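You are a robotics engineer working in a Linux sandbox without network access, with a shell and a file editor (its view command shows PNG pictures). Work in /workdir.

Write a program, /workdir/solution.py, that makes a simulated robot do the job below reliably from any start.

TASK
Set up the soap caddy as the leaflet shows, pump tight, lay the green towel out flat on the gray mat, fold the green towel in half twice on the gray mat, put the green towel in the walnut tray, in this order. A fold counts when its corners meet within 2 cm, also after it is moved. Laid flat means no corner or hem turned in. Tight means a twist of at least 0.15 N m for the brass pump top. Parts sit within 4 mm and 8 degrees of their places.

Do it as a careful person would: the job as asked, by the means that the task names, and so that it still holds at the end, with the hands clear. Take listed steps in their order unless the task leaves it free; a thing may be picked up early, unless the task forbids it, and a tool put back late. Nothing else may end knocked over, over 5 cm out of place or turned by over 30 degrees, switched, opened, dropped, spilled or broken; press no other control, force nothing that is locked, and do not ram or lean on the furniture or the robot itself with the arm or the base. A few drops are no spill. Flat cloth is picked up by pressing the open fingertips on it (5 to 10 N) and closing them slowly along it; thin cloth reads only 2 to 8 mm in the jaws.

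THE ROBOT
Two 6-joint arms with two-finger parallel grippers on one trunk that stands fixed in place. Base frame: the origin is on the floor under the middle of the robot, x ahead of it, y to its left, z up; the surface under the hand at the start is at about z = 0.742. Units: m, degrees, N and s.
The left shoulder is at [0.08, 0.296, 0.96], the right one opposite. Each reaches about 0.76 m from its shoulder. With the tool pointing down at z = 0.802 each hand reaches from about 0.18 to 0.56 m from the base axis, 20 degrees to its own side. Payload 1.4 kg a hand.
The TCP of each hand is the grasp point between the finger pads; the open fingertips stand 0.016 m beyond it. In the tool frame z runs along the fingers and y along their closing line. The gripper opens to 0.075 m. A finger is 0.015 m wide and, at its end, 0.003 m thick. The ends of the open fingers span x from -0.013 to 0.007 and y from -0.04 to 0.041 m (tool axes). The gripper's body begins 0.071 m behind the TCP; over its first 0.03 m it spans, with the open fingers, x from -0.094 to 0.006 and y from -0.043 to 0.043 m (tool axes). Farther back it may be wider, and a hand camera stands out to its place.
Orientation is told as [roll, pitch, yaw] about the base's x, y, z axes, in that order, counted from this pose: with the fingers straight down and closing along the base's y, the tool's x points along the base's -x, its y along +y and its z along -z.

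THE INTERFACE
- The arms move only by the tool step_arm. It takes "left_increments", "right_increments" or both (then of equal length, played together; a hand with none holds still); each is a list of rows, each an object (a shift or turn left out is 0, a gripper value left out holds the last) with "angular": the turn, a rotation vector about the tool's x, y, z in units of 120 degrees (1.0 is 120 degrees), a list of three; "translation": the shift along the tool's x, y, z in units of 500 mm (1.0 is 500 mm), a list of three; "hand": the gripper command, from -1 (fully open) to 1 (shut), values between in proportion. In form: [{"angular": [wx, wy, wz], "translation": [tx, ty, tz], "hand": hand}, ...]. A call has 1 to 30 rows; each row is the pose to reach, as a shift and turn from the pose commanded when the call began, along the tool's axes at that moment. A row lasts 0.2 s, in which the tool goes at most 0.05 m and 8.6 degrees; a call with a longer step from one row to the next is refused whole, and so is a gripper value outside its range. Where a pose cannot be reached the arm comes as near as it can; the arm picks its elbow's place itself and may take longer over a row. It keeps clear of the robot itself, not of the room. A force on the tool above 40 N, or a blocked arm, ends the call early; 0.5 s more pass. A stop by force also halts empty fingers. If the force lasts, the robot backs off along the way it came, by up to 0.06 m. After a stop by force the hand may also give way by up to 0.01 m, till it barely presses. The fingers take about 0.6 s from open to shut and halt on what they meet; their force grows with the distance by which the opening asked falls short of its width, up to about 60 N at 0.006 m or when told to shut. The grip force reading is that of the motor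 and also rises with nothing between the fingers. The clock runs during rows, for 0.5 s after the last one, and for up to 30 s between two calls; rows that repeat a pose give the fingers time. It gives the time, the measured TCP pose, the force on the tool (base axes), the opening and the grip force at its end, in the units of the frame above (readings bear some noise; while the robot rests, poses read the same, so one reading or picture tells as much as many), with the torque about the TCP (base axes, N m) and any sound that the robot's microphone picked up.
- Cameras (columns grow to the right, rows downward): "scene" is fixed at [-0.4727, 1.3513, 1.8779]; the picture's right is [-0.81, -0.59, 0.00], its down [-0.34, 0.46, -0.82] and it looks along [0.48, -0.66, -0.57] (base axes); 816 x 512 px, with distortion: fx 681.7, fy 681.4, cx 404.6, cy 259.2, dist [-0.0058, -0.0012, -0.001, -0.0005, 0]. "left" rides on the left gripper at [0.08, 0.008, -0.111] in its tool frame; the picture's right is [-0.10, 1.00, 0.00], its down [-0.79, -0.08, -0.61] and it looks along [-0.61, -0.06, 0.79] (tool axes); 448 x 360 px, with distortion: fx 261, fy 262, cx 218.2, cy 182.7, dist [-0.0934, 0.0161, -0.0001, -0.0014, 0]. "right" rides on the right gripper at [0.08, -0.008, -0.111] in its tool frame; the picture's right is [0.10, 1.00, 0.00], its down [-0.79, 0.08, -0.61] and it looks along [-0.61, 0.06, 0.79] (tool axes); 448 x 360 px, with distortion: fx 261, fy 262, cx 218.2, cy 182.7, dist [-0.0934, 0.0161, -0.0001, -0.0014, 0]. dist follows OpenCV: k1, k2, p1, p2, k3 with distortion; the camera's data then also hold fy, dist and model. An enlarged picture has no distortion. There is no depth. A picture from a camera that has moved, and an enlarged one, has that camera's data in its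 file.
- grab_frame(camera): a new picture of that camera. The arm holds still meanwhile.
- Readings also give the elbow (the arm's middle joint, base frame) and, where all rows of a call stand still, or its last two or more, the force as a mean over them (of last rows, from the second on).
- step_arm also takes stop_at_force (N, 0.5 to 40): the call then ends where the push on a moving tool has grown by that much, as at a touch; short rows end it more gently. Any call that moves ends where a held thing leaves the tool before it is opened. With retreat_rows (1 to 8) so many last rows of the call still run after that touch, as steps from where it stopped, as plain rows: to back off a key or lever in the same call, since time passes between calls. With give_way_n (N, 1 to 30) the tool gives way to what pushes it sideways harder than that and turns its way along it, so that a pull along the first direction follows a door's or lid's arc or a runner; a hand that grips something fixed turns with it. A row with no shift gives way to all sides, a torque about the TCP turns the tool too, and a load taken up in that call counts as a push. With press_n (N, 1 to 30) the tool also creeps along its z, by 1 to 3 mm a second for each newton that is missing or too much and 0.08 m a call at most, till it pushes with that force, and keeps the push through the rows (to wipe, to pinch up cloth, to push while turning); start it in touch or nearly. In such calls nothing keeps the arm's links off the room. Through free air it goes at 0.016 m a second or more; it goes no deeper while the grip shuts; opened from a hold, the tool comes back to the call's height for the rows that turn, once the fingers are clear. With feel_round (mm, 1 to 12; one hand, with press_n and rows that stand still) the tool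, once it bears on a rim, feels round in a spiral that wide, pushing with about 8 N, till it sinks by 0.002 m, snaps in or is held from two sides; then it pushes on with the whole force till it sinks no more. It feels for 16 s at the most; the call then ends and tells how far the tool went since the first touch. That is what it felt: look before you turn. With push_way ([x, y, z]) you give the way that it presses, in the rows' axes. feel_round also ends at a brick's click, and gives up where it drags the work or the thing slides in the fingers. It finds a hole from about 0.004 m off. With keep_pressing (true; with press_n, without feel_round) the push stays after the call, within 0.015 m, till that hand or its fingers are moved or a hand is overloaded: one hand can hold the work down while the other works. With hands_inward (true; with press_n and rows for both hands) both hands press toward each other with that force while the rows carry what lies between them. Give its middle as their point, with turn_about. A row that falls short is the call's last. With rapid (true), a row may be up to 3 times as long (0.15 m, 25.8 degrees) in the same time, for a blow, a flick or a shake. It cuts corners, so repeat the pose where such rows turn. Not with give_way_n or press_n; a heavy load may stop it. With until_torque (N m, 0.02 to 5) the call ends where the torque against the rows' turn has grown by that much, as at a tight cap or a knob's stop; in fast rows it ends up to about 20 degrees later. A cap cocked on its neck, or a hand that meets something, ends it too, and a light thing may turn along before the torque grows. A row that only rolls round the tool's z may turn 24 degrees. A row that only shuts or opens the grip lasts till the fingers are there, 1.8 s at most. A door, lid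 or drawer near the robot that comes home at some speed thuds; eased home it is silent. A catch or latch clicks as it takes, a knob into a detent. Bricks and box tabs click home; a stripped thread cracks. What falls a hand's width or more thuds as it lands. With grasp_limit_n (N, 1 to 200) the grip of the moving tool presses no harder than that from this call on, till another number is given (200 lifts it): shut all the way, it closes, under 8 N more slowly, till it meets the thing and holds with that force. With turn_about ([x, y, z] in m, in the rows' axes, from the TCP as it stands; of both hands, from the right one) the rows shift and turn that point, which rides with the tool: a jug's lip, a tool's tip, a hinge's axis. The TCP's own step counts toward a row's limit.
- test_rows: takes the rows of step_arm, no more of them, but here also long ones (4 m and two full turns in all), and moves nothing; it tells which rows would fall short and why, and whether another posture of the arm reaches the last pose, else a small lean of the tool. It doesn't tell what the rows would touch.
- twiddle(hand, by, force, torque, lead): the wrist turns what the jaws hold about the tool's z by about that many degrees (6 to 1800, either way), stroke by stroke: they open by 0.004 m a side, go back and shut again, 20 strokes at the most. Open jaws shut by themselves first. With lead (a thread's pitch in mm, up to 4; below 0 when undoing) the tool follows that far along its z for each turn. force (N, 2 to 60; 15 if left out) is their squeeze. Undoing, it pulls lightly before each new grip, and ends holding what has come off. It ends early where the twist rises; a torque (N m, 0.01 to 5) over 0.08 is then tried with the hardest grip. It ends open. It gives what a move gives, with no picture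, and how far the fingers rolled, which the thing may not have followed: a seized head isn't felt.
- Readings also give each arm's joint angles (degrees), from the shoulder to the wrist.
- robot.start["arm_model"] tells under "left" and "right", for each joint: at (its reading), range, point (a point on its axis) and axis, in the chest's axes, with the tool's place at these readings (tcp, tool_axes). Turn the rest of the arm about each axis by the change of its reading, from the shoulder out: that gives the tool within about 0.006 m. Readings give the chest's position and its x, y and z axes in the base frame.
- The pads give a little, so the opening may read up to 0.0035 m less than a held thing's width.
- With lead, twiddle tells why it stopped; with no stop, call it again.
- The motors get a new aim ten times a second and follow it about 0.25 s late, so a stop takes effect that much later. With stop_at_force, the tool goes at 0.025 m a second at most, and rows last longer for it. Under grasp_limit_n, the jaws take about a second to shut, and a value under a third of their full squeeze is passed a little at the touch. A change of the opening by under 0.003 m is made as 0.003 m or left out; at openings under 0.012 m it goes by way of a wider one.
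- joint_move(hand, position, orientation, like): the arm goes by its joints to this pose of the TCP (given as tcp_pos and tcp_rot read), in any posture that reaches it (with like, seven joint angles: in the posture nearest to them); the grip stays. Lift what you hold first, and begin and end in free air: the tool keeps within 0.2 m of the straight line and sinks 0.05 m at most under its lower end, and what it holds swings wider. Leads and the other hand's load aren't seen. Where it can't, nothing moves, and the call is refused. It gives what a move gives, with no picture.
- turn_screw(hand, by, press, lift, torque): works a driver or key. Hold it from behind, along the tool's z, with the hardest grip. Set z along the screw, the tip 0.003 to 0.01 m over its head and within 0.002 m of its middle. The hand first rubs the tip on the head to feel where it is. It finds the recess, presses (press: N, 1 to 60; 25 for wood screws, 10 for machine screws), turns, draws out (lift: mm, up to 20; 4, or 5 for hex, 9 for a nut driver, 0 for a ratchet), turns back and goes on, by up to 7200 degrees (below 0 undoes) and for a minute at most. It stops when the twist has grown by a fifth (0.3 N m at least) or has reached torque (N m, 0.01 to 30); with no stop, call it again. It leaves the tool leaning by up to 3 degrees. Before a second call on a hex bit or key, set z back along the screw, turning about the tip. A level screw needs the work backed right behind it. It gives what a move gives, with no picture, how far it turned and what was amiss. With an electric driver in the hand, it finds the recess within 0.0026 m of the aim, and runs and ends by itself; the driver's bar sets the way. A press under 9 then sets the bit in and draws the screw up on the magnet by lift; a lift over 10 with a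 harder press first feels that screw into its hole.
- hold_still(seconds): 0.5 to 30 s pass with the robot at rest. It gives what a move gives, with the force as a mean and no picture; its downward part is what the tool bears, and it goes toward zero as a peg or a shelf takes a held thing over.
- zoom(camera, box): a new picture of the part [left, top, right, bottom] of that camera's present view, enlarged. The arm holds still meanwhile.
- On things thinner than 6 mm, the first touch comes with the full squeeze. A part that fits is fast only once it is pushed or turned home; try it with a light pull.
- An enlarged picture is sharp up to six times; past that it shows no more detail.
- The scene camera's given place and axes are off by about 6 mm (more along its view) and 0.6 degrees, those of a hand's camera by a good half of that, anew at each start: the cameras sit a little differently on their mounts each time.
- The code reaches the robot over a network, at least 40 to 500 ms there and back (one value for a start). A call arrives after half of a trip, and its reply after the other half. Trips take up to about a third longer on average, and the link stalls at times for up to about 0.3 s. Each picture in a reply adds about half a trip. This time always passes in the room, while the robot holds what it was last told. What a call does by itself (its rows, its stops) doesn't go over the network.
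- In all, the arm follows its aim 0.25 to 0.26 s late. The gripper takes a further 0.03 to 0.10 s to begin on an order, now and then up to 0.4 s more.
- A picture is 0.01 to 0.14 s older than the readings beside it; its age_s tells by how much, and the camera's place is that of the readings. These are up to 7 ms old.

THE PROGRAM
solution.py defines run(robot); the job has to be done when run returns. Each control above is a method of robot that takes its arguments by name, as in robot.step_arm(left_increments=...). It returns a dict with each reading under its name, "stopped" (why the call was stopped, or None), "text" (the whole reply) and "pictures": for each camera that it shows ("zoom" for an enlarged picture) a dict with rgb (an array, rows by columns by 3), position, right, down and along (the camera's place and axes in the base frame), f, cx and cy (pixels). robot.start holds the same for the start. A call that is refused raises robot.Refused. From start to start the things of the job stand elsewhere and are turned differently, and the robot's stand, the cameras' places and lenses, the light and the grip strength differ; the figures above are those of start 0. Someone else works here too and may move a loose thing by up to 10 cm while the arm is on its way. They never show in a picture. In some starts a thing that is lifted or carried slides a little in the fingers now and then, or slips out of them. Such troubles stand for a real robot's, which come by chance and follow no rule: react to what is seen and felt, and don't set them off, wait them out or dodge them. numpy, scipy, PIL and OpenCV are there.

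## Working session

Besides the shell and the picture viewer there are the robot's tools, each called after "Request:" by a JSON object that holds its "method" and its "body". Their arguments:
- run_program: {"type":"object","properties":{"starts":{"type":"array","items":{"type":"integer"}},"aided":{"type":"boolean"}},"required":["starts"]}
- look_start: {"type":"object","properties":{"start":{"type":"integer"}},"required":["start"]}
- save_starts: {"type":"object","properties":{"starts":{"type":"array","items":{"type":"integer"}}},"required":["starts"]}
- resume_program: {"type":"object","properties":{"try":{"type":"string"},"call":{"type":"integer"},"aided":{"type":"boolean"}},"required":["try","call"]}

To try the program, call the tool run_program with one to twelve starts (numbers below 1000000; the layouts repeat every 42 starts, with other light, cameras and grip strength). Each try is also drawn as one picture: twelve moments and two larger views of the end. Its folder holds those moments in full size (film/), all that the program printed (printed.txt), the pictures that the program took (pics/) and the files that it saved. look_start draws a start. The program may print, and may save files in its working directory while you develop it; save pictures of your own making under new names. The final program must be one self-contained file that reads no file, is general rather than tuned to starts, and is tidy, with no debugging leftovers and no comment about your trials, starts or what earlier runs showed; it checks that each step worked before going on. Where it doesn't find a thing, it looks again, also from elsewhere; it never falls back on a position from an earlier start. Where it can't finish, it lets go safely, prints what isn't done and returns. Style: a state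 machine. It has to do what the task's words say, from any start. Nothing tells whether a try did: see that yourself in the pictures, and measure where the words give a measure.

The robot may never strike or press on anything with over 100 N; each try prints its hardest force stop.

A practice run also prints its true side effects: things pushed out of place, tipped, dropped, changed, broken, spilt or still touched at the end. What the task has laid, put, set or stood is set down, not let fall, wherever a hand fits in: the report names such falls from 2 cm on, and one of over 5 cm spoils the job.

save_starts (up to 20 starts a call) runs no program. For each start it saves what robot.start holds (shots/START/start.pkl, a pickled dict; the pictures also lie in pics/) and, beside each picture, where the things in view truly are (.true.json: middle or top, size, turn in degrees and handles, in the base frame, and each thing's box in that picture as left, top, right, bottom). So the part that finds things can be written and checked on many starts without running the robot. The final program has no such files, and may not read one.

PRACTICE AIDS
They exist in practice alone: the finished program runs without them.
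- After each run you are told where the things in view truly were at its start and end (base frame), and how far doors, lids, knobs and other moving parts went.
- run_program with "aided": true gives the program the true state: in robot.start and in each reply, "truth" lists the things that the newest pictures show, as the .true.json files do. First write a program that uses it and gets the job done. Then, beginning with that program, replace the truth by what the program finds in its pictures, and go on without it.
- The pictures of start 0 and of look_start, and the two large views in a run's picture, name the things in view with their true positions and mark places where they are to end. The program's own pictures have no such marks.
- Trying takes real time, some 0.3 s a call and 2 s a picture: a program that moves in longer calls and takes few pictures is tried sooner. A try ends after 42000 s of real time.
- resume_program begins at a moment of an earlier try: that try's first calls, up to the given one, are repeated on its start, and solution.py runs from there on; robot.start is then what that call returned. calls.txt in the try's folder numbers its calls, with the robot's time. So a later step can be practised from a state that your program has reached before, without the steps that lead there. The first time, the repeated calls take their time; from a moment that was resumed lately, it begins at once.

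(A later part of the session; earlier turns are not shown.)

```bash
cd /workdir; ls; ls dev dev/src runs
```

```text
dev
pics
runs
shots
solution.py
start0
dev:
a.png
b.png
build.py
cal1.py
cal2.py
cal3.py
cal_006_start0.pkl
col.py
ed.py
fit_008_start1.pkl
fit_008_start3.pkl
fric.py
g10.png
g11.png
g12.png
g13.png
g30.png
g31.png
g32.png
g33.png
geo.py
lib0.py
mont.py
rect.py
sheet.py
sheet0.png
sheet12.png
sheet18.png
sheet6.png
sol.py
src
table.py
tv1.py
tv2.py
tv3.py

dev/src:
10_geometry.py
20_things.py
30_vision.py

runs:
002_start1
004_start4
005_start4
006_start0
007_start12
008_start1
008_start3
```

```bash
cd /workdir/dev; cat src/10_geometry.py src/20_things.py
```

```text
"""Sets up the soap caddy, then spreads the towel, folds it twice and lays it in the tray.

The job is a state machine (class Job, at the end). Above it stand its means: the arms'
kinematics, models of the things, edge fitting in the hand cameras' pictures (which also
calibrates the arms), motion with collision checks, and the handling of parts and of cloth.
Lengths are in m, angles in radians; poses are 4 x 4 matrices in the base frame.
"""
import itertools

import cv2
import numpy as np
from scipy.spatial.transform import Rotation

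DEG = np.pi / 180
TABLE = 0.740
MAT_TOP = 0.742
OPEN = 0.075
FINGERTIP = 0.016
UP = np.array([0.0, 0.0, 1.0])


class Setback(Exception):
    """A step did not work out and may be tried again."""


# ---------------------------------------------------------------- poses

def turn(axis, angle):
    """Turn about the x, y or z axis; an array of angles gives an array of poses."""
    i, j = {'x': (1, 2), 'y': (2, 0), 'z': (0, 1)}[axis]
    out = np.zeros(np.shape(angle) + (4, 4)) + np.eye(4)
    out[..., i, i] = out[..., j, j] = np.cos(angle)
    out[..., j, i] = np.sin(angle)
    out[..., i, j] = -np.sin(angle)
    return out


def shift(offset):
    out = np.zeros(np.shape(offset)[:-1] + (4, 4)) + np.eye(4)
    out[..., :3, 3] = offset
    return out


def spin(vector):
    out = np.eye(4)
    out[:3, :3] = Rotation.from_rotvec(vector).as_matrix()
    return out


def raised(pose, height):
    return shift(np.multiply.outer(height, UP)) @ pose


def inverse(pose):
    return np.linalg.inv(pose)


def apply(pose, points):
    """Points (n x 3) carried by one pose or by each of an array of poses."""
    points = np.asarray(points, float)
    if points.ndim == 1:
        return pose[..., :3, :3] @ points + pose[..., :3, 3]
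    return points @ np.swapaxes(pose[..., :3, :3], -1, -2) + pose[..., None, :3, 3]


def norm(vectors):
    return np.linalg.norm(vectors, axis=-1)


def unit(vectors):
    return vectors / np.maximum(norm(vectors), 1e-12)[..., None]


def bearing(vector):
    return np.arctan2(vector[..., 1], vector[..., 0])


def heading(angle):
    return np.stack([np.cos(angle), np.sin(angle), np.zeros(np.shape(angle))], -1)


def wrap(angle, period=2 * np.pi):
    return (angle + period / 2) % period - period / 2


def between(first, second):
    """Shift and rotation vector, in base axes, from one pose to another."""
    return second[:3, 3] - first[:3, 3], Rotation.from_matrix(second[:3, :3] @ first[:3, :3].T).as_rotvec()


def nudged(pose, offset, vector):
    """The pose shifted, and turned about its own origin, in base axes."""
    return shift(pose[:3, 3] + offset) @ spin(vector) @ shift(-pose[:3, 3]) @ pose


def line(first, second, step=0.015, twist=6 * DEG):
    """Evenly spaced poses after the first one up to the second."""
    offset, vector = between(first, second)
    count = max(1, int(np.ceil(max(norm(offset) / step, norm(vector) / twist))))
    return np.array([nudged(first, offset * k / count, vector * k / count) for k in range(1, count + 1)])


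def hand_pose(position, yaw=0.0, tilt=0.0, lean=0.0):
    """Fingers down, camera facing yaw; tilt swings the fingers that way, lean swings them sideways."""
    return shift(position) @ turn('z', yaw) @ turn('y', np.pi - np.asarray(tilt)) @ turn('x', lean)


def grid(*axes):
    """All combinations of the given values, as one flat array for each axis."""
    return [axis.ravel() for axis in np.meshgrid(*axes, indexing='ij')]


# ---------------------------------------------------------------- kinematics

ARM_BASE = {'left': np.array([0.06, 0.3, 0.96]), 'right': np.array([0.06, -0.3, 0.96])}
LINKS = [('z', (0, 0, 0)), ('y', (0.02, 0, 0)), ('y', (0, 0, 0.264)), ('y', (-0.06, 0, 0.245)),
         ('x', (0, 0, 0.074)), ('z', (0, 0, 0))]
WRIST_TO_TCP = np.array([0.044, 0.0, 0.1663])
JOINT_LOW = np.array([-140, -60, 20, -88, -88, -118]) * DEG
JOINT_HIGH = np.array([140, 115, 150, 88, 88, 118]) * DEG
LINK_MASSES = [(1, 1.4, (0, 0, 0.13)), (2, 1.0, (-0.03, 0, 0.12)), (3, 0.5, (0, 0, 0.04)),
               (4, 0.4, (0, 0, 0)), (5, 0.7, (0.005, 0, 0.07))]


def link_frames(side, joints):
    frame, frames = shift(ARM_BASE[side]), []
    for k, (axis, offset) in enumerate(LINKS):
        frame = frame @ shift(offset) @ turn(axis, joints[..., k])
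        frames.append(frame)
    return frames


def forward(side, joints):
    return link_frames(side, joints)[-1] @ shift(WRIST_TO_TCP)


def joint_axes(frames):
    """A point on each joint's axis, and its direction."""
    points = np.stack([frame[..., :3, 3] for frame in frames], -2)
    axes = np.stack([frame[..., :3, 'xyz'.index(link[0])] for frame, link in zip(frames, LINKS)], -2)
    return points, axes


def backward(side, pose):
    """Joint angles for a pose or an array of poses; out of reach, the elbow is past its limit."""
    wrist = apply(pose, -WRIST_TO_TCP) - ARM_BASE[side]
    swing = bearing(wrist)
    rest = turn('z', -swing) @ pose
    pitch = np.arctan2(rest[..., 0, 2], rest[..., 2, 2]) % (2 * np.pi)
    out = norm(wrist[..., :2]) - 0.02 - 0.074 * np.sin(pitch)
    high = wrist[..., 2] - 0.074 * np.cos(pitch)
    upper, lower = 0.264, np.hypot(0.06, 0.245)
    bend = np.arccos(np.clip((out ** 2 + high ** 2 - upper ** 2 - lower ** 2) / (2 * upper * lower), -1, 1))
    shoulder = np.arctan2(out, high) - np.arctan2(lower * np.sin(bend), upper + lower * np.cos(bend))
    elbow = bend + np.arctan2(0.06, 0.245)
    return np.stack([swing, shoulder, elbow, pitch - shoulder - elbow,
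                     -np.arcsin(np.clip(rest[..., 1, 2], -1, 1)),
                     np.arctan2(rest[..., 1, 0], rest[..., 1, 1])], -1)


def leeway(joints):
    """How far the joints are from their nearest limit."""
    return np.minimum(joints - JOINT_LOW, JOINT_HIGH - joints).min(-1)


def gravity_load(side, joints):
    """Torque of the arm's own weight on joints 2 to 5, in units of its usual size."""
    frames = link_frames(side, joints)
    points, axes = joint_axes(frames)
    torque = np.zeros(np.shape(joints))
    for link, mass, centre in LINK_MASSES:
        lever = apply(frames[link], centre)[..., None, :] - points
        torque[..., :link + 1] += (np.cross(lever, -9.81 * mass * UP) * axes).sum(-1)[..., :link + 1]
    return torque[..., 1:5] / [6, 3, 0.5, 0.3]


class Rig:
    """How an arm and its camera truly stand, as against the motors' readings.

    The values are 6 joint offsets, 4 sags under load, 3 backlashes, 6 errors of the camera's mount
    and 8 of length (the base's place, the two long links, the tool's place).
    """
    SPREAD = np.array([0.02] * 6 + [0.008] * 4 + [0.002] * 3 + [0.003] * 3 + [0.007] * 3
                      + [0.006] * 3 + [0.002] * 2 + [0.004] * 3)

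    def __init__(self, side, stated_mount):
        self.side = side
        self.stated_mount = stated_mount
        self.values = np.zeros(len(self.SPREAD))

    def basis(self, joints, play):
        out = np.zeros(np.shape(joints) + (13,))
        out[..., range(6), range(6)] = 1
        out[..., range(1, 5), range(6, 10)] = gravity_load(self.side, joints)
        out[..., (0, 4, 5), range(10, 13)] = (play + 0 * joints)[..., (0, 4, 5)]
        return out

    def error(self, joints, play=0.0):
        """True joint angles less the read ones; play tells which way each joint last went."""
        return self.basis(joints, play) @ self.values[:13]

    @staticmethod
    def stretch(frames):
        """The directions in which the errors of length move the tool."""
        return np.hstack([np.eye(3), frames[1][:3, 2:3], frames[2][:3, 2:3], frames[5][:3, :3]])

    def tool(self, frames):
        return shift(self.stretch(frames) @ self.values[19:]) @ frames[-1] @ shift(WRIST_TO_TCP)

    def mount(self):
        return self.stated_mount @ shift(self.values[13:16]) @ spin(self.values[16:19])


# ---------------------------------------------------------------- shapes

def ball(radius):
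    lattice = np.array([p for p in itertools.product((-1, 0, 1), repeat=3) if any(p)], float)
    return unit(lattice) * radius


def block(size, rounding, foot=0.0):
    """Corner points of a box with rounded edges that stands on the height foot."""
    half = np.array(size) / 2 - rounding
    corners = np.array(list(itertools.product((-1, 1), repeat=3)))
    points = [corner * half + p for corner in corners for p in ball(rounding) if (p * corner >= 0).all()]
    return np.array(points) + [0, 0, foot + size[2] / 2]


def drum(radius, foot, top, bevel=0.0005):
    around = heading(np.arange(32) * np.pi / 16)
    levels = [(radius - bevel, foot), (radius, foot + bevel), (radius, top - bevel), (radius - bevel, top)]
    return np.vstack([around * r + UP * z for r, z in levels])


def rod(start, end, radius):
    return np.vstack([ball(radius) + start, ball(radius) + end])


def round_rim(centre, diameter, count=28):
    """Points and outward directions along the edge of a round hollow."""
    outward = heading(np.arange(count) * 2 * np.pi / count)
    return np.hstack([centre + outward * diameter / 2, outward])


def square_rim(centre, size, count=10):
    along = np.linspace(-0.85, 0.85, count)[:, None]
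    half = np.array([size[0], size[1], 0]) / 2
    sides = [(heading(a), heading(a + np.pi / 2)) for a in np.arange(4) * np.pi / 2]
    return np.vstack([np.hstack([centre + (out + along * side) * half, out + 0 * along]) for out, side in sides])


class Solid:
    """A box, or an upright cylinder, for collision and line-of-sight checks."""

    def __init__(self, pose, size, is_round=False):
        self.pose, self.half, self.is_round = pose, np.array(size) / 2, is_round

    def placed(self, pose):
        return Solid(pose @ self.pose, self.half * 2, self.is_round)

    def extent(self):
        return np.abs(self.pose[:3, :3]) @ self.half

    def distance(self, points):
        local = apply(inverse(self.pose), points)
        if self.is_round:
            beyond = np.stack([norm(local[..., :2]), np.abs(local[..., 2])], -1) - self.half[1:]
        else:
            beyond = np.abs(local) - self.half
        return norm(np.maximum(beyond, 0)) + np.minimum(beyond.max(-1), 0)

    def hides(self, eye, points, margin=0.001):
        back = inverse(self.pose)
        start = apply(back, eye)
        way = apply(back, points) - start + 1e-12
        first, second = (-self.half - margin - start) / way, (self.half + margin - start) / way
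        enter, leave = np.minimum(first, second).max(-1), np.maximum(first, second).min(-1)
        return (enter < leave) & (leave > 0) & (enter < 1 - 0.004 / norm(way))


def box_solid(size, foot=0.0, x=0.0):
    return Solid(shift([x, 0, foot + size[2] / 2]), size)


def drum_solid(radius, foot, top):
    return Solid(shift([0, 0, (foot + top) / 2]), (2 * radius, 2 * radius, top - foot), True)


class Thing:
    """A rigid thing: convex pieces and rims for the cameras, solids for the hands, and its pose.

    The colour is told against the table's wood (log red/green, log green/blue, log brightness),
    as lower and upper bounds.
    """

    def __init__(self, name, colour, pieces, solids, rims=()):
        self.name, self.colour, self.pieces, self.own_solids = name, np.array(colour), pieces, solids
        self.rims = np.vstack(rims) if len(rims) else np.zeros((0, 6))
        self.points = np.vstack(pieces)
        self.middle = (self.points.min(0) + self.points.max(0)) / 2
        self.pose = None

    def centre(self):
        return apply(self.pose, self.middle)

    def solids(self, pose=None):
        pose = self.pose if pose is None else pose
        return [] if pose is None else [solid.placed(pose) for solid in self.own_solids]

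    def resting(self, attitude, floor=TABLE):
        """The pose in which it lies on the floor in that attitude, its middle over the origin."""
        middle = apply(attitude, self.middle)
        return shift([-middle[0], -middle[1], floor - apply(attitude, self.points)[:, 2].min()]) @ attitude


# ---------------------------------------------------------------- the things of the job

BLUE = [(-0.9, -0.9, -1.4), (-0.19, -0.31, 0.1)]
RED = [(0.3, -0.1, -1.2), (0.9, 0.45, 0.2)]
CREAM = [(-0.12, -0.02, -0.1), (-0.022, 0.14, 0.6)]
BRASS = [(0.03, 0.23, -1.3), (0.3, 1.2, 0.3)]
BEECH = [(0.05, 0.05, -0.7), (0.17, 0.25, 0.3)]
WHITE = [(-0.18, -0.34, -0.15), (-0.04, -0.15, 0.8)]
GRAY = [(-0.2, -0.38, -0.6), (-0.06, -0.18, 0.05)]
WALNUT = [(0.06, -0.25, -1.9), (0.4, 0.1, -0.55)]
GREEN = [(-0.6, -0.27, -1.6), (-0.175, 0.15, 0.3)]

MAT_SIZE = (0.31, 0.41)
CADDY_HEIGHT = 0.022
BOTTLE_POCKET = np.array([0.0335, 0.034, CADDY_HEIGHT])
CANDLE_POCKET = np.array([0.0335, -0.0375, CADDY_HEIGHT])
DISH_POCKET = np.array([-0.032, 0.0, CADDY_HEIGHT])
BOTTLE_SHOULDER = 0.076
BOTTLE_HEIGHT = 0.090
STAND_HEIGHT = 0.040
TUBE_LENGTH = 0.036
LEAFLET_LEAN = 20 * DEG


def make_things():
    board = shift([0.003, 0, 0]) @ turn('y', LEAFLET_LEAN)
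    things = [
        Thing('mat', GRAY, [block(MAT_SIZE + (0.002,), 0.0001)], []),
        Thing('caddy', WHITE, [block((0.136, 0.136, CADDY_HEIGHT), 0.002)],
              [box_solid((0.136, 0.136, CADDY_HEIGHT))],
              [square_rim(BOTTLE_POCKET, (0.051, 0.051)), round_rim(CANDLE_POCKET, 0.043),
               square_rim(DISH_POCKET, (0.0573, 0.0773))]),
        Thing('bottle', BLUE,
              [block((0.05, 0.05, BOTTLE_SHOULDER), 0.002), drum(0.010, BOTTLE_SHOULDER, BOTTLE_HEIGHT)],
              [box_solid((0.05, 0.05, BOTTLE_SHOULDER)), drum_solid(0.010, BOTTLE_SHOULDER, BOTTLE_HEIGHT)],
              [round_rim(UP * BOTTLE_HEIGHT, 0.012, 16)]),
        Thing('candle', RED, [drum(0.021, 0, 0.05, 0.002)], [drum_solid(0.021, 0, 0.05)]),
        Thing('dish', BLUE, [block((0.056, 0.076, 0.018), 0.002)], [box_solid((0.056, 0.076, 0.018))],
              [square_rim(UP * 0.018, (0.042, 0.062))]),
        Thing('soap', CREAM, [block((0.04, 0.06, 0.022), 0.004)], [box_solid((0.04, 0.06, 0.022))]),
        Thing('stand', BEECH, [block((0.056, 0.056, STAND_HEIGHT), 0.002)],
              [box_solid((0.056, 0.056, STAND_HEIGHT))]),
        Thing('pump', BRASS,
              [drum(0.015, 0, 0.02), drum(0.004, 0.02, 0.035), drum(0.009, 0.035, 0.045, 0.001),
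               rod((0, 0, 0.04), (0.026, 0, 0.04), 0.003), rod((0.026, 0, 0.04), (0.03, 0, 0.035), 0.0028),
               rod((0, 0, 0), (0, 0, 0.0025 - TUBE_LENGTH), 0.0025)],
              [drum_solid(0.015, 0, 0.02), drum_solid(0.009, 0.02, 0.045),
               box_solid((0.033, 0.006, 0.011), 0.032, 0.0165), drum_solid(0.0025, -TUBE_LENGTH, 0)]),
        Thing('tray', WALNUT, [block((0.18, 0.23, 0.022), 0.004)], [box_solid((0.18, 0.23, 0.022))]),
        Thing('leaflet', WHITE, [apply(board, block((0.006, 0.42, 0.28), 0.0005))],
              [Solid(board @ shift([0.05, 0, 0.14]), (0.106, 0.42, 0.28))]),
    ]
    return {thing.name: thing for thing in things}


# ---------------------------------------------------------------- the robot's own shape

FINGER_OUTLINE = [(0.006, -0.065), (0.006, FINGERTIP), (-0.008, FINGERTIP), (-0.049, -0.028),
                  (-0.075, -0.043), (-0.096, -0.048), (-0.096, -0.065)]


def finger_thickness(z):
    return np.interp(z, (-0.065, -0.055, -0.035, -0.01, FINGERTIP), (0.024, 0.024, 0.015, 0.008, 0.003))


def finger_skin():
    """Points on both faces of a finger whose pad lies at y = 0."""
    corners = np.array(FINGER_OUTLINE)
    flat = [a + (b - a) * t for a, b in zip(corners, corners[1:])
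            for t in np.linspace(0, 1, int(norm(b - a) / 0.007) + 1, endpoint=False)]
    flat += [(x, z) for z in (0.003, -0.009, -0.021, -0.036, -0.055) for x in np.arange(-0.005, z - 0.016, -0.013)]
    x, z = np.array(flat).T
    return np.vstack([np.stack([x, 0 * x, z], -1), np.stack([x, finger_thickness(z), z], -1)])


FINGER_SKIN = finger_skin()
HAND_BALLS = np.array(
    [(x, y, -0.08, 0.014) for x in (-0.084, -0.064, -0.044, -0.024, -0.005) for y in (-0.032, -0.011, 0.011, 0.032)]
    + [(-0.044, 0, z, 0.032) for z in (-0.11, -0.135, -0.16, -0.185)] + [(-0.08, 0, -0.105, 0.02)]
    + [(x, 0, -0.122, 0.012) for x in (0.0, 0.02, 0.04, 0.06)] + [(0.086, 0, -0.12, 0.023)])
ARM_BALLS = {1: [(0, 0, z, 0.045) for z in (0.07, 0.14, 0.2)],
             2: [(0, 0, 0, 0.055)] + [(-0.06, 0, z, 0.042) for z in (0.04, 0.09, 0.14, 0.19, 0.245)],
             3: [(0, 0, 0.035, 0.036), (-0.07, 0, 0.068, 0.046)]}
ROBOT_BODY = [Solid(shift([0.037, 0, 0.824]), (0.256, 0.91, 0.058)), Solid(shift([0, 0, 1.3]), (0.1, 0.1, 0.9), True),
              Solid(shift([0.06, 0.3, 0.92]), (0.12, 0.12, 0.16), True),
              Solid(shift([0.06, -0.3, 0.92]), (0.12, 0.12, 0.16), True)]


def finger_points(opening):
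    one = FINGER_SKIN + [0, opening / 2, 0]
    return np.vstack([one, one * [1, -1, 1]])
```

```bash
cd /workdir/dev; cat src/30_vision.py
```

```text
# ---------------------------------------------------------------- pictures

WHOLE_VIEW = [0, 0, 448, 360]
OPPONENT = np.array([[3.0, -3.0, 0.0], [0.0, 2.0, -2.0], [1 / 3, 1 / 3, 1 / 3]], np.float32)
HUE = np.array([[1.0, -1.0, 0.0], [0.0, 1.0, -1.0], [1 / 3, 1 / 3, 1 / 3]], np.float32)


def blur(image, sigma):
    return cv2.GaussianBlur(image, (0, 0), sigma)


def sample(image, pixels):
    """The image's values at these pixels (... x 2), interpolated; zero outside of it."""
    flat = np.clip(pixels.reshape(-1, 2), -1e4, 1e4).astype(np.float32)
    padded = np.zeros((len(flat) // 1024 + 1, 1024, 2), np.float32)
    padded.reshape(-1, 2)[:len(flat)] = flat
    values = cv2.remap(image, padded, None, cv2.INTER_LINEAR)
    return values.reshape((-1,) + image.shape[2:])[:len(flat)].reshape(pixels.shape[:-1] + image.shape[2:])


def disc(radius):
    return cv2.getStructuringElement(cv2.MORPH_ELLIPSE, (2 * radius + 1, 2 * radius + 1))


class View:
    """One picture of a hand's camera, with the best knowledge of where it was taken from."""
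    SLACK = np.array([0.003, 0.002, 0.002, 0.003, 0.003, 0.003])

    def __init__(self, picture, rig, play, opening, usual_wood=None):
        self.rig, self.opening = rig, opening
        self.rgb = blur(np.asarray(picture['rgb'], np.float32), 0.7)
        self.focal, self.middle = picture['f'], np.array([picture['cx'], picture['cy']]) - 0.5
        self.joints = backward(rig.side, stated_camera(picture) @ inverse(rig.stated_mount))
        self.basis = rig.basis(self.joints, play)
        self.slack = np.zeros(6)
        self.update()
        self.free = self.beside_gripper()
        self.hue = np.log(blur(self.rgb, 0.8) + 4) @ HUE.T
        self.wood = self.table_colour(usual_wood)
        self.cache = {}

    def update(self):
        frames = link_frames(self.rig.side, self.joints + self.basis @ self.rig.values[:13] + self.slack)
        self.pivots, self.axes = joint_axes(frames)
        self.tool, self.stretch = self.rig.tool(frames), self.rig.stretch(frames)
        self.camera = self.tool @ self.rig.mount()
        self.eye = self.camera[:3, 3]

    def local(self, points):
        return (points - self.eye) @ self.camera[:3, :3]

    def project(self, points):
        local = self.local(points)
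        return self.middle + self.focal * local[..., :2] / np.maximum(local[..., 2:], 1e-4)

    def rays(self, pixels):
        flat = (np.asarray(pixels, float) - self.middle) / self.focal
        return unit(flat @ self.camera[:3, :2].T + self.camera[:3, 2])

    def on_level(self, pixels, height):
        rays = self.rays(pixels)
        return self.eye + rays * ((height - self.eye[2]) / np.minimum(rays[..., 2:], -1e-6))

    def beside_gripper(self):
        """1 where the picture shows the room, 0 at its border and where it shows the hand itself."""
        free = np.zeros(self.rgb.shape[:2], np.uint8)
        free[1:-1, 1:-1] = 1
        palm = block((0.1, 0.1 + self.opening / 3, 0.03), 0.001, -0.094) - [0.044, 0, 0]
        fingers = finger_points(self.opening).reshape(2, -1, 3)
        hulls = [palm] + [f[f[:, 0] > -0.05] for f in fingers] + [f[f[:, 2] < -0.027] for f in fingers]
        for points in hulls:
            pixels = np.round(self.project(apply(self.tool, points))).astype(np.int32)
            cv2.fillConvexPoly(free, cv2.convexHull(pixels), 0)
        margin = 0.011 if self.rig.values.any() else 0.04
        return cv2.erode(free, disc(int(self.focal * margin) + 1)).astype(np.float32)

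    def table_colour(self, usual):
        """Colour of the table's wood in this picture; the usual one where little of it shows."""
        rows, columns = np.mgrid[0:self.rgb.shape[0]:4, 0:self.rgb.shape[1]:4]
        spots = self.on_level(np.stack([columns, rows], -1), TABLE)
        hue = self.hue[rows, columns]
        wood = (self.free[rows, columns] > 0) & (spots[..., 0] > 0.3) & (spots[..., 0] < 0.85)
        wood &= (np.abs(spots[..., 1]) < 0.7) & (hue[..., 1] > 0.21) & (hue[..., 1] < 0.48)
        wood &= (hue[..., 0] > 0.05) & (hue[..., 0] < 0.26) & (hue[..., 2] > 4.35)
        if wood.sum() > 400:
            return np.median(hue[wood], 0)
        return np.array([0.16, 0.33, 4.9], np.float32) if usual is None else usual

    def likeness(self, colour):
        """From 0 to 1 for each pixel: whether its colour lies within these bounds."""
        key = np.asarray(colour).tobytes()
        if key not in self.cache:
            hue = self.hue - self.wood
            inside = np.minimum(hue - colour[0], colour[1] - hue) / [0.02, 0.04, 0.15]
            self.cache[key] = np.clip(inside.min(-1) + 0.5, 0, 1).astype(np.float32)
        return self.cache[key]

    def edge_field(self):
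        """Strength and direction of the picture's edges, as a vector of the doubled angle."""
        if 'edges' not in self.cache:
            tones = np.log(blur(self.rgb, 1.4) + 15) @ OPPONENT.T
            across, down = cv2.Sobel(tones, cv2.CV_32F, 1, 0), cv2.Sobel(tones, cv2.CV_32F, 0, 1)
            xx, yy, xy = (across ** 2).sum(-1), (down ** 2).sum(-1), (across * down).sum(-1)
            self.cache['edges'] = np.stack([xx - yy, 2 * xy], -1) / (xx + yy + 0.04)[..., None]
        return self.cache['edges']

    def shows(self, points, solids=()):
        seen = sample(self.free, self.project(points)) > 0.99
        for solid in solids:
            seen &= ~solid.hides(self.eye, points)
        return seen

    def outline(self, thing, pose, spacing=5):
        """Points on the thing's outline and rims: places, outward directions in the picture, pieces.

        Rim points have the piece number -1.
        """
        places, outwards, numbers, hulls = [np.zeros((0, 3))], [np.zeros((0, 2))], [np.zeros(0, int)], []
        for number, piece in enumerate(thing.pieces):
            world = apply(pose, piece)
            world = world[self.local(world)[:, 2] > 0.01]
            if len(world) < len(piece):
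                continue
            pixels = self.project(world)
            ring = cv2.convexHull(pixels.astype(np.float32), returnPoints=False)[:, 0]
            following = np.roll(ring, -1)
            sides = pixels[following] - pixels[ring]
            normals = unit(sides[:, ::-1] * [1, -1])
            run = np.concatenate([[0], np.cumsum(norm(sides))])
            count = int(np.clip(run[-1] / spacing, 6, 90))
            stations = (np.arange(count) + 0.5) * run[-1] / count
            side = np.searchsorted(run, stations) - 1
            part = (stations - run[side]) / np.diff(run)[side]
            near, far = self.local(world[ring[side]])[:, 2], self.local(world[following[side]])[:, 2]
            part = (part * near / (part * near + (1 - part) * far))[:, None]
            places.append(world[ring[side]] * (1 - part) + world[following[side]] * part)
            outwards.append(normals[side])
            numbers.append(np.full(count, number))
            hulls.append((number, normals, (normals * pixels[ring]).sum(-1)))
        places, outwards, numbers = np.vstack(places), np.vstack(outwards), np.concatenate(numbers)
        keep = np.ones(len(places), bool)
        for number, normals, levels in hulls if len(hulls) > 1 else ():
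            keep &= (numbers == number) | ((self.project(places) @ normals.T - levels).max(-1) > 1.5)
        places, outwards, numbers = places[keep], outwards[keep], numbers[keep]
        rim = apply(pose, thing.rims[:, :3])
        if len(rim) and unit(self.eye - rim[0]) @ pose[:3, 2] > 0.25:
            out = thing.rims[:, 3:] @ pose[:3, :3].T * 1e-4
            normals = unit((self.project(rim + np.cross(out, pose[:3, 2])) - self.project(rim))[:, ::-1] * [1, -1])
            normals *= np.sign(((self.project(rim + out) - self.project(rim)) * normals).sum(-1))[:, None]
            places, outwards = np.vstack([places, rim]), np.vstack([outwards, normals])
            numbers = np.concatenate([numbers, np.full(len(rim), -1)])
        return places, outwards, numbers

    def edge_marks(self, thing, reach, solids):
        """Finds the picture's edges within reach (pixels) of the thing's expected ones.

        Gives the thing's own points, the pixels found, their directions, and how many were sought.
        """
        places, outwards, numbers = self.outline(thing, thing.pose)
        seen = self.shows(places, solids)
        places, outwards, is_rim = places[seen], outwards[seen], numbers[seen] < 0
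        pixels = self.project(places)
        steps = np.arange(-reach - 1, reach + 1.01, 0.25)
        track = pixels[:, None] + outwards[:, None] * steps[:, None]
        sideways = outwards[:, None, ::-1] * [1, -1]
        profile = sum(sample(self.rgb, track + sideways * k) for k in (-1.5, 0, 1.5)) / 3
        change = ((profile[:, 8:] - profile[:, :-8]) / (profile.mean(1, keepdims=True) + 15)) @ OPPONENT.T
        strength = np.where(is_rim[:, None], change[..., 2], norm(change))
        peaks = (strength >= np.roll(strength, 1, 1)) & (strength >= np.roll(strength, -1, 1))
        peaks[:, [0, -1]] = False
        weighed = strength * peaks * np.exp(-0.5 * (steps[4:-4] / reach) ** 2)
        found = pixels + outwards * steps[4:-4][weighed.argmax(1)][:, None]
        good = (weighed.max(1) > 0.045) & (sample(self.free, found) > 0.99)
        return apply(inverse(thing.pose), places[good]), found[good], outwards[good], len(places)

    def match(self, thing, pose, offsets, solids):
        """Sum of the evidence along the outline for each offset of the pose, and the points counted."""
        places, outwards, numbers = self.outline(thing, pose, 6)
        seen = self.shows(places, solids)
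        outwards, numbers = outwards[seen], numbers[seen]
        pixels = self.project(places[seen] + offsets[:, None])
        doubled = np.stack([outwards[:, 0] ** 2 - outwards[:, 1] ** 2, 2 * outwards.prod(-1)], -1)
        edge = (sample(self.edge_field(), pixels) * doubled).sum(-1)
        like = self.likeness(thing.colour)
        step = sample(like, pixels - 2.5 * outwards) - sample(like, pixels + 2.5 * outwards)
        plain = (numbers < 0) | (numbers == 5)
        return np.where(plain, edge, (edge + step) / 2).sum(-1), seen.sum()


def stated_camera(picture):
    pose = shift(picture['position'])
    pose[:3, :3] = Rotation.from_matrix(np.stack([picture[k] for k in ('right', 'down', 'along')], -1)).as_matrix()
    return pose


def others(things, *but):
    """The solids of all things that are known, but for the given ones."""
    return [solid for thing in things if thing not in but for solid in thing.solids()]


def evidence(views, thing, pose, solids, offsets=np.zeros((1, 3))):
    """How well the pictures bear out the thing at each offset of the pose: about 0 to 1."""
    sums, counts = zip(*(view.match(thing, pose, offsets, solids) for view in views))
    return sum(sums) / (sum(counts) + 15)


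def best_pose(views, thing, poses, solids, span, step):
    """The best of these poses, each tried at level offsets up to span, and its evidence."""
    ticks = np.arange(-round(span / step), round(span / step) + 1) * step
    offsets = np.stack(grid(ticks, ticks, [0.0]), -1)
    scores = np.array([evidence(views, thing, pose, solids, offsets) for pose in poses])
    which, where = np.unravel_index(scores.argmax(), scores.shape)
    return shift(offsets[where]) @ poses[which], scores.max()


class Chart:
    """A grid on a level plane, onto which pictures are laid."""

    def __init__(self, low, high, height, cell):
        self.low, self.height, self.cell = np.array(low, float), height, cell
        x, y = np.meshgrid(np.arange(low[0], high[0], cell), np.arange(low[1], high[1], cell))
        self.points = np.stack([x, y, np.full(x.shape, height)], -1)

    def place(self, cells):
        cells = np.asarray(cells, float)
        return np.concatenate([self.low + cells * self.cell, np.full(cells.shape[:-1] + (1,), self.height)], -1)

    def cells(self, places):
        return (places[..., :2] - self.low) / self.cell

    def votes(self, views, colour, solids=()):
        """For each cell, how many pictures show the colour there, and how many show the cell at all."""
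        total, count = np.zeros((2,) + self.points.shape[:2], np.float32)
        for view in views:
            seen = view.shows(self.points, solids)
            total += sample(view.likeness(colour), view.project(self.points)) * seen
            count += seen
        return total, count

    def patches(self, views, colour, width, number, solids=()):
        """The likeliest middles of a patch of this colour and width."""
        total, count = self.votes(views, colour, solids)
        share = total / (count + 0.5)
        score = blur(share, 0.3 * width / self.cell) - 0.7 * blur(share, 0.8 * width / self.cell)
        found = []
        for _ in range(number):
            _, top, _, cell = cv2.minMaxLoc(score)
            if top > 0.03:
                found.append(self.place(cell))
            cv2.circle(score, cell, int(0.8 * width / self.cell), -1.0, -1)
        return found


# ---------------------------------------------------------------- fitting

def firmness(spread, axes=np.eye(3)):
    """Inverse covariance of a pose from its spread along and about these axes."""
    frame = np.kron(np.eye(2), axes)
    return frame @ np.diag(1 / np.square(spread)) @ frame.T


ON_TABLE = firmness([0.02, 0.02, 0.0001, 0.001, 0.001, 0.3])
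ANY_WAY = firmness([0.01, 0.01, 0.002, 0.1, 0.1, 0.3])
FINGER_APEX = np.array([0.004, 0.0018, 0.0155])


def fingertip_marks(views):
    """Where one hand's open fingertips show in whole views, as (tool point, pixel) pairs."""
    first = views[0]
    steady = np.percentile([view.rgb.mean(-1) for view in views], 75, axis=0).astype(np.float32)
    marks = []
    for way in (-1, 1):
        tip = (FINGER_APEX + [0, first.opening / 2, 0]) * [1, way, 1]
        window = first.project(apply(first.tool, tip)) + np.stack(np.meshgrid(*[np.arange(-16, 16, 0.125)] * 2), -1)
        patch = sample(steady, window)
        dark = patch < (np.median(patch[:40]) + np.percentile(patch[-40:], 12)) / 2
        _, labels, stats, _ = cv2.connectedComponentsWithStats(dark.astype(np.uint8))
        if len(stats) > 1:
            finger = labels == 1 + stats[1:, cv2.CC_STAT_AREA].argmax()
            row = finger.any(1).argmax()
            if row > 8:
                marks.append((tip, window[row, int(np.nonzero(finger[row:row + 16])[1].mean())]))
    return marks


class Fit:
    """Least squares that brings the things' edges onto those in the pictures.

    It varies the poses of the loose things (a dict of their firmness), each picture's own small
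    joint errors unless the cameras count as known, and the calibration of the given rigs.
    """

    def __init__(self, views, loose, fixed, scenery, rigs=(), known_cameras=False):
        self.views, self.loose, self.scenery = views, loose, scenery
        self.things = list(loose) + list(fixed)
        self.rigs, self.slack_views = list(rigs), [] if known_cameras else views
        self.first_pose = {thing: thing.pose for thing in loose}
        self.columns, self.size = {}, 0
        for owner in [*self.rigs, *self.slack_views, *loose]:
            count = len(Rig.SPREAD) if owner in self.rigs else 6
            self.columns[owner] = np.arange(self.size, self.size + count)
            self.size += count
        self.tips = []
        for rig in self.rigs:
            whole = [view for view in views if view.rig is rig and view.focal < 300]
            self.tips += [(whole[0], *mark) for mark in fingertip_marks(whole)]

    def run(self, reaches=(5, 3, 2)):
        for reach in reaches:
            marks = [(view, thing, *view.edge_marks(thing, reach, others(self.scenery, thing))[:3])
                     for view in self.views for thing in self.things]
            self.solve([mark for mark in marks if len(mark[2]) > 5], max(0.6, reach / 4))

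    def solve(self, marks, tolerance, rounds=3):
        for _ in range(rounds):
            self.matrix, self.slope = np.zeros((self.size, self.size)), np.zeros(self.size)
            self.add_priors()
            for view, thing, points, pixels, outwards in marks:
                self.add_marks(view, thing, apply(thing.pose, points), pixels, outwards, tolerance)
            for view, tip, pixel in self.tips:
                self.add_marks(view, None, apply(view.tool, [tip, tip]), np.array([pixel, pixel]), np.eye(2), 20)
            self.take_step(-np.linalg.solve(self.matrix, self.slope))

    def add(self, columns, matrix, slope):
        self.matrix[np.ix_(columns, columns)] += matrix
        self.slope[columns] += slope

    def add_priors(self):
        for rig in self.rigs:
            self.add(self.columns[rig], np.diag(Rig.SPREAD ** -2), rig.values / Rig.SPREAD ** 2)
        for view in self.slack_views:
            self.add(self.columns[view], np.diag(View.SLACK ** -2), view.slack / View.SLACK ** 2)
        for thing, firm in self.loose.items():
            self.add(self.columns[thing], firm, firm @ np.concatenate(between(self.first_pose[thing], thing.pose)))

    def add_marks(self, view, thing, places, pixels, outwards, tolerance):
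        """Adds edge marks of a thing or, without one, marks of the hand's own fingers."""
        local = view.local(places)
        miss = ((view.project(places) - pixels) * outwards).sum(-1)
        pull = np.hstack([outwards, -(outwards * local[:, :2]).sum(-1, keepdims=True) / local[:, 2:]])
        pull *= view.focal / local[:, 2:]
        world_pull = pull @ view.camera[:3, :3].T
        by_joint = -np.einsum('njk,nk->nj', np.cross(view.axes, places[:, None] - view.pivots), world_pull)
        by_joint *= thing is not None
        by_length = -world_pull @ view.stretch * (thing is not None)
        by_rig = np.hstack([by_joint @ view.basis, -pull, -np.cross(local, pull), by_length])
        blocks = {view: by_joint, view.rig: by_rig}
        if thing in self.loose:
            blocks[thing] = np.hstack([world_pull, np.cross(places - thing.pose[:3, 3], world_pull)])
        owners = [owner for owner in blocks if owner in self.columns]
        if owners:
            jacobian = np.hstack([blocks[owner] for owner in owners])
            weight = (1 if thing else 6) / (1 + (miss / tolerance) ** 2)
            self.add(np.concatenate([self.columns[owner] for owner in owners]),
                     jacobian.T * weight @ jacobian, jacobian.T * weight @ miss)

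    def take_step(self, step):
        for rig in self.rigs:
            rig.values = rig.values + step[self.columns[rig]]
        for view in self.slack_views:
            view.slack = view.slack + step[self.columns[view]]
            view.update()
        for thing in self.loose:
            thing.pose = nudged(thing.pose, *step[self.columns[thing]].reshape(2, 3))


def yawed(pose, angles):
    """The pose turned about the upright through the base's origin by each of the angles."""
    return turn('z', np.asarray(angles, float)) @ pose


def calibrate(rig, views, anchors, loose):
    """First calibration of an arm, from the things that show in its still unsure pictures.

    The anchors are sought in each picture by itself; those among them that are loose may move too.
    """
    marks = []
    for view, thing in itertools.product(views, anchors):
        tries = [raised(thing.pose, z) @ turn('z', a * DEG) for z in (-0.012, 0, 0.012) for a in (-6, -3, 0, 3, 6)]
        pose, score = best_pose([view], thing, tries, (), 0.039, 0.003)
        if score > 0.4:
            places, outwards, _ = view.outline(thing, pose, 20)
            seen = view.shows(places)
            marks.append((view, thing, apply(inverse(pose), places[seen]), view.project(places[seen]), outwards[seen]))
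    if len(marks) < 4:
        raise Setback(f'the {rig.side} camera found too little to calibrate on')
    fit = Fit(views, {thing: ON_TABLE for thing in loose}, [t for t in anchors if t not in loose], anchors, [rig])
    fit.solve(marks, 20)
    fit.solve(marks, 2)
    for view in views:
        view.free = view.beside_gripper()
    fit.run((6, 4, 2))


def attitudes(thing, tumbled):
    """The ways in which a thing may rest, each with the turns about the upright that tell it apart."""
    flat, quarter = np.eye(4), np.pi / 2
    if thing.name == 'pump':
        return [(turn('y', 101 * DEG) @ turn('z', roll * DEG), np.arange(0, 360, 12)) for roll in (80, 180, 280)]
    half_turn = np.arange(0, 180, 9)
    usual = {'bottle': half_turn[:10], 'stand': half_turn[:10], 'candle': [0]}.get(thing.name, half_turn)
    fallen = {'bottle': [turn('y', quarter)], 'candle': [turn('y', quarter)],
              'soap': [turn('y', quarter)], 'dish': [turn('y', quarter), turn('y', np.pi)]}
    return [(flat, usual)] + [(attitude, half_turn) for attitude in fallen.get(thing.name, []) if tumbled]


def seek(views, thing, scenery, low, high, tumbled=False):
    """Looks for a thing on the table between these corners; sets its pose and gives the evidence."""
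    solids = others(scenery, thing)
    size = np.ptp(thing.points, axis=0)
    heights = {'pump': [0.015], 'bottle': [0.07] + [0.04] * tumbled}.get(thing.name, [0.9 * size[2]])
    width = 0.03 if thing.name == 'pump' else size[:2].mean()
    spots = [spot for height in heights
             for spot in Chart(low, high, TABLE + height, 0.004).patches(views, thing.colour, width, 3, solids)]
    best = (0.0, None)
    for spot in spots:
        near = sorted((v for v in views if v.shows(spot[None], solids)[0]), key=lambda v: norm(v.eye - spot) / v.focal)
        for attitude, yaws in attitudes(thing, tumbled) if near else ():
            rest = thing.resting(attitude)
            if thing.name == 'pump':
                rest = shift(-apply(rest, UP * 0.015) * [1, 1, 0]) @ rest
            poses = shift(spot * [1, 1, 0]) @ yawed(rest, np.array(yaws) * DEG)
            pose, score = best_pose(near[:4], thing, poses, solids, max(0.015, width / 6), 0.003)
            if score > max(0.15, 0.7 * best[0]):
                thing.pose = pose
                Fit(near, {thing: ON_TABLE}, (), scenery, known_cameras=True).run((8, 4, 2) if width > 0.1 else (4, 2))
                best = max(best, (evidence(near, thing, thing.pose, solids)[0], thing.pose), key=lambda b: b[0])
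        if best[0] > 0.6:
            break
    thing.pose = best[1]
    return best[0]
```

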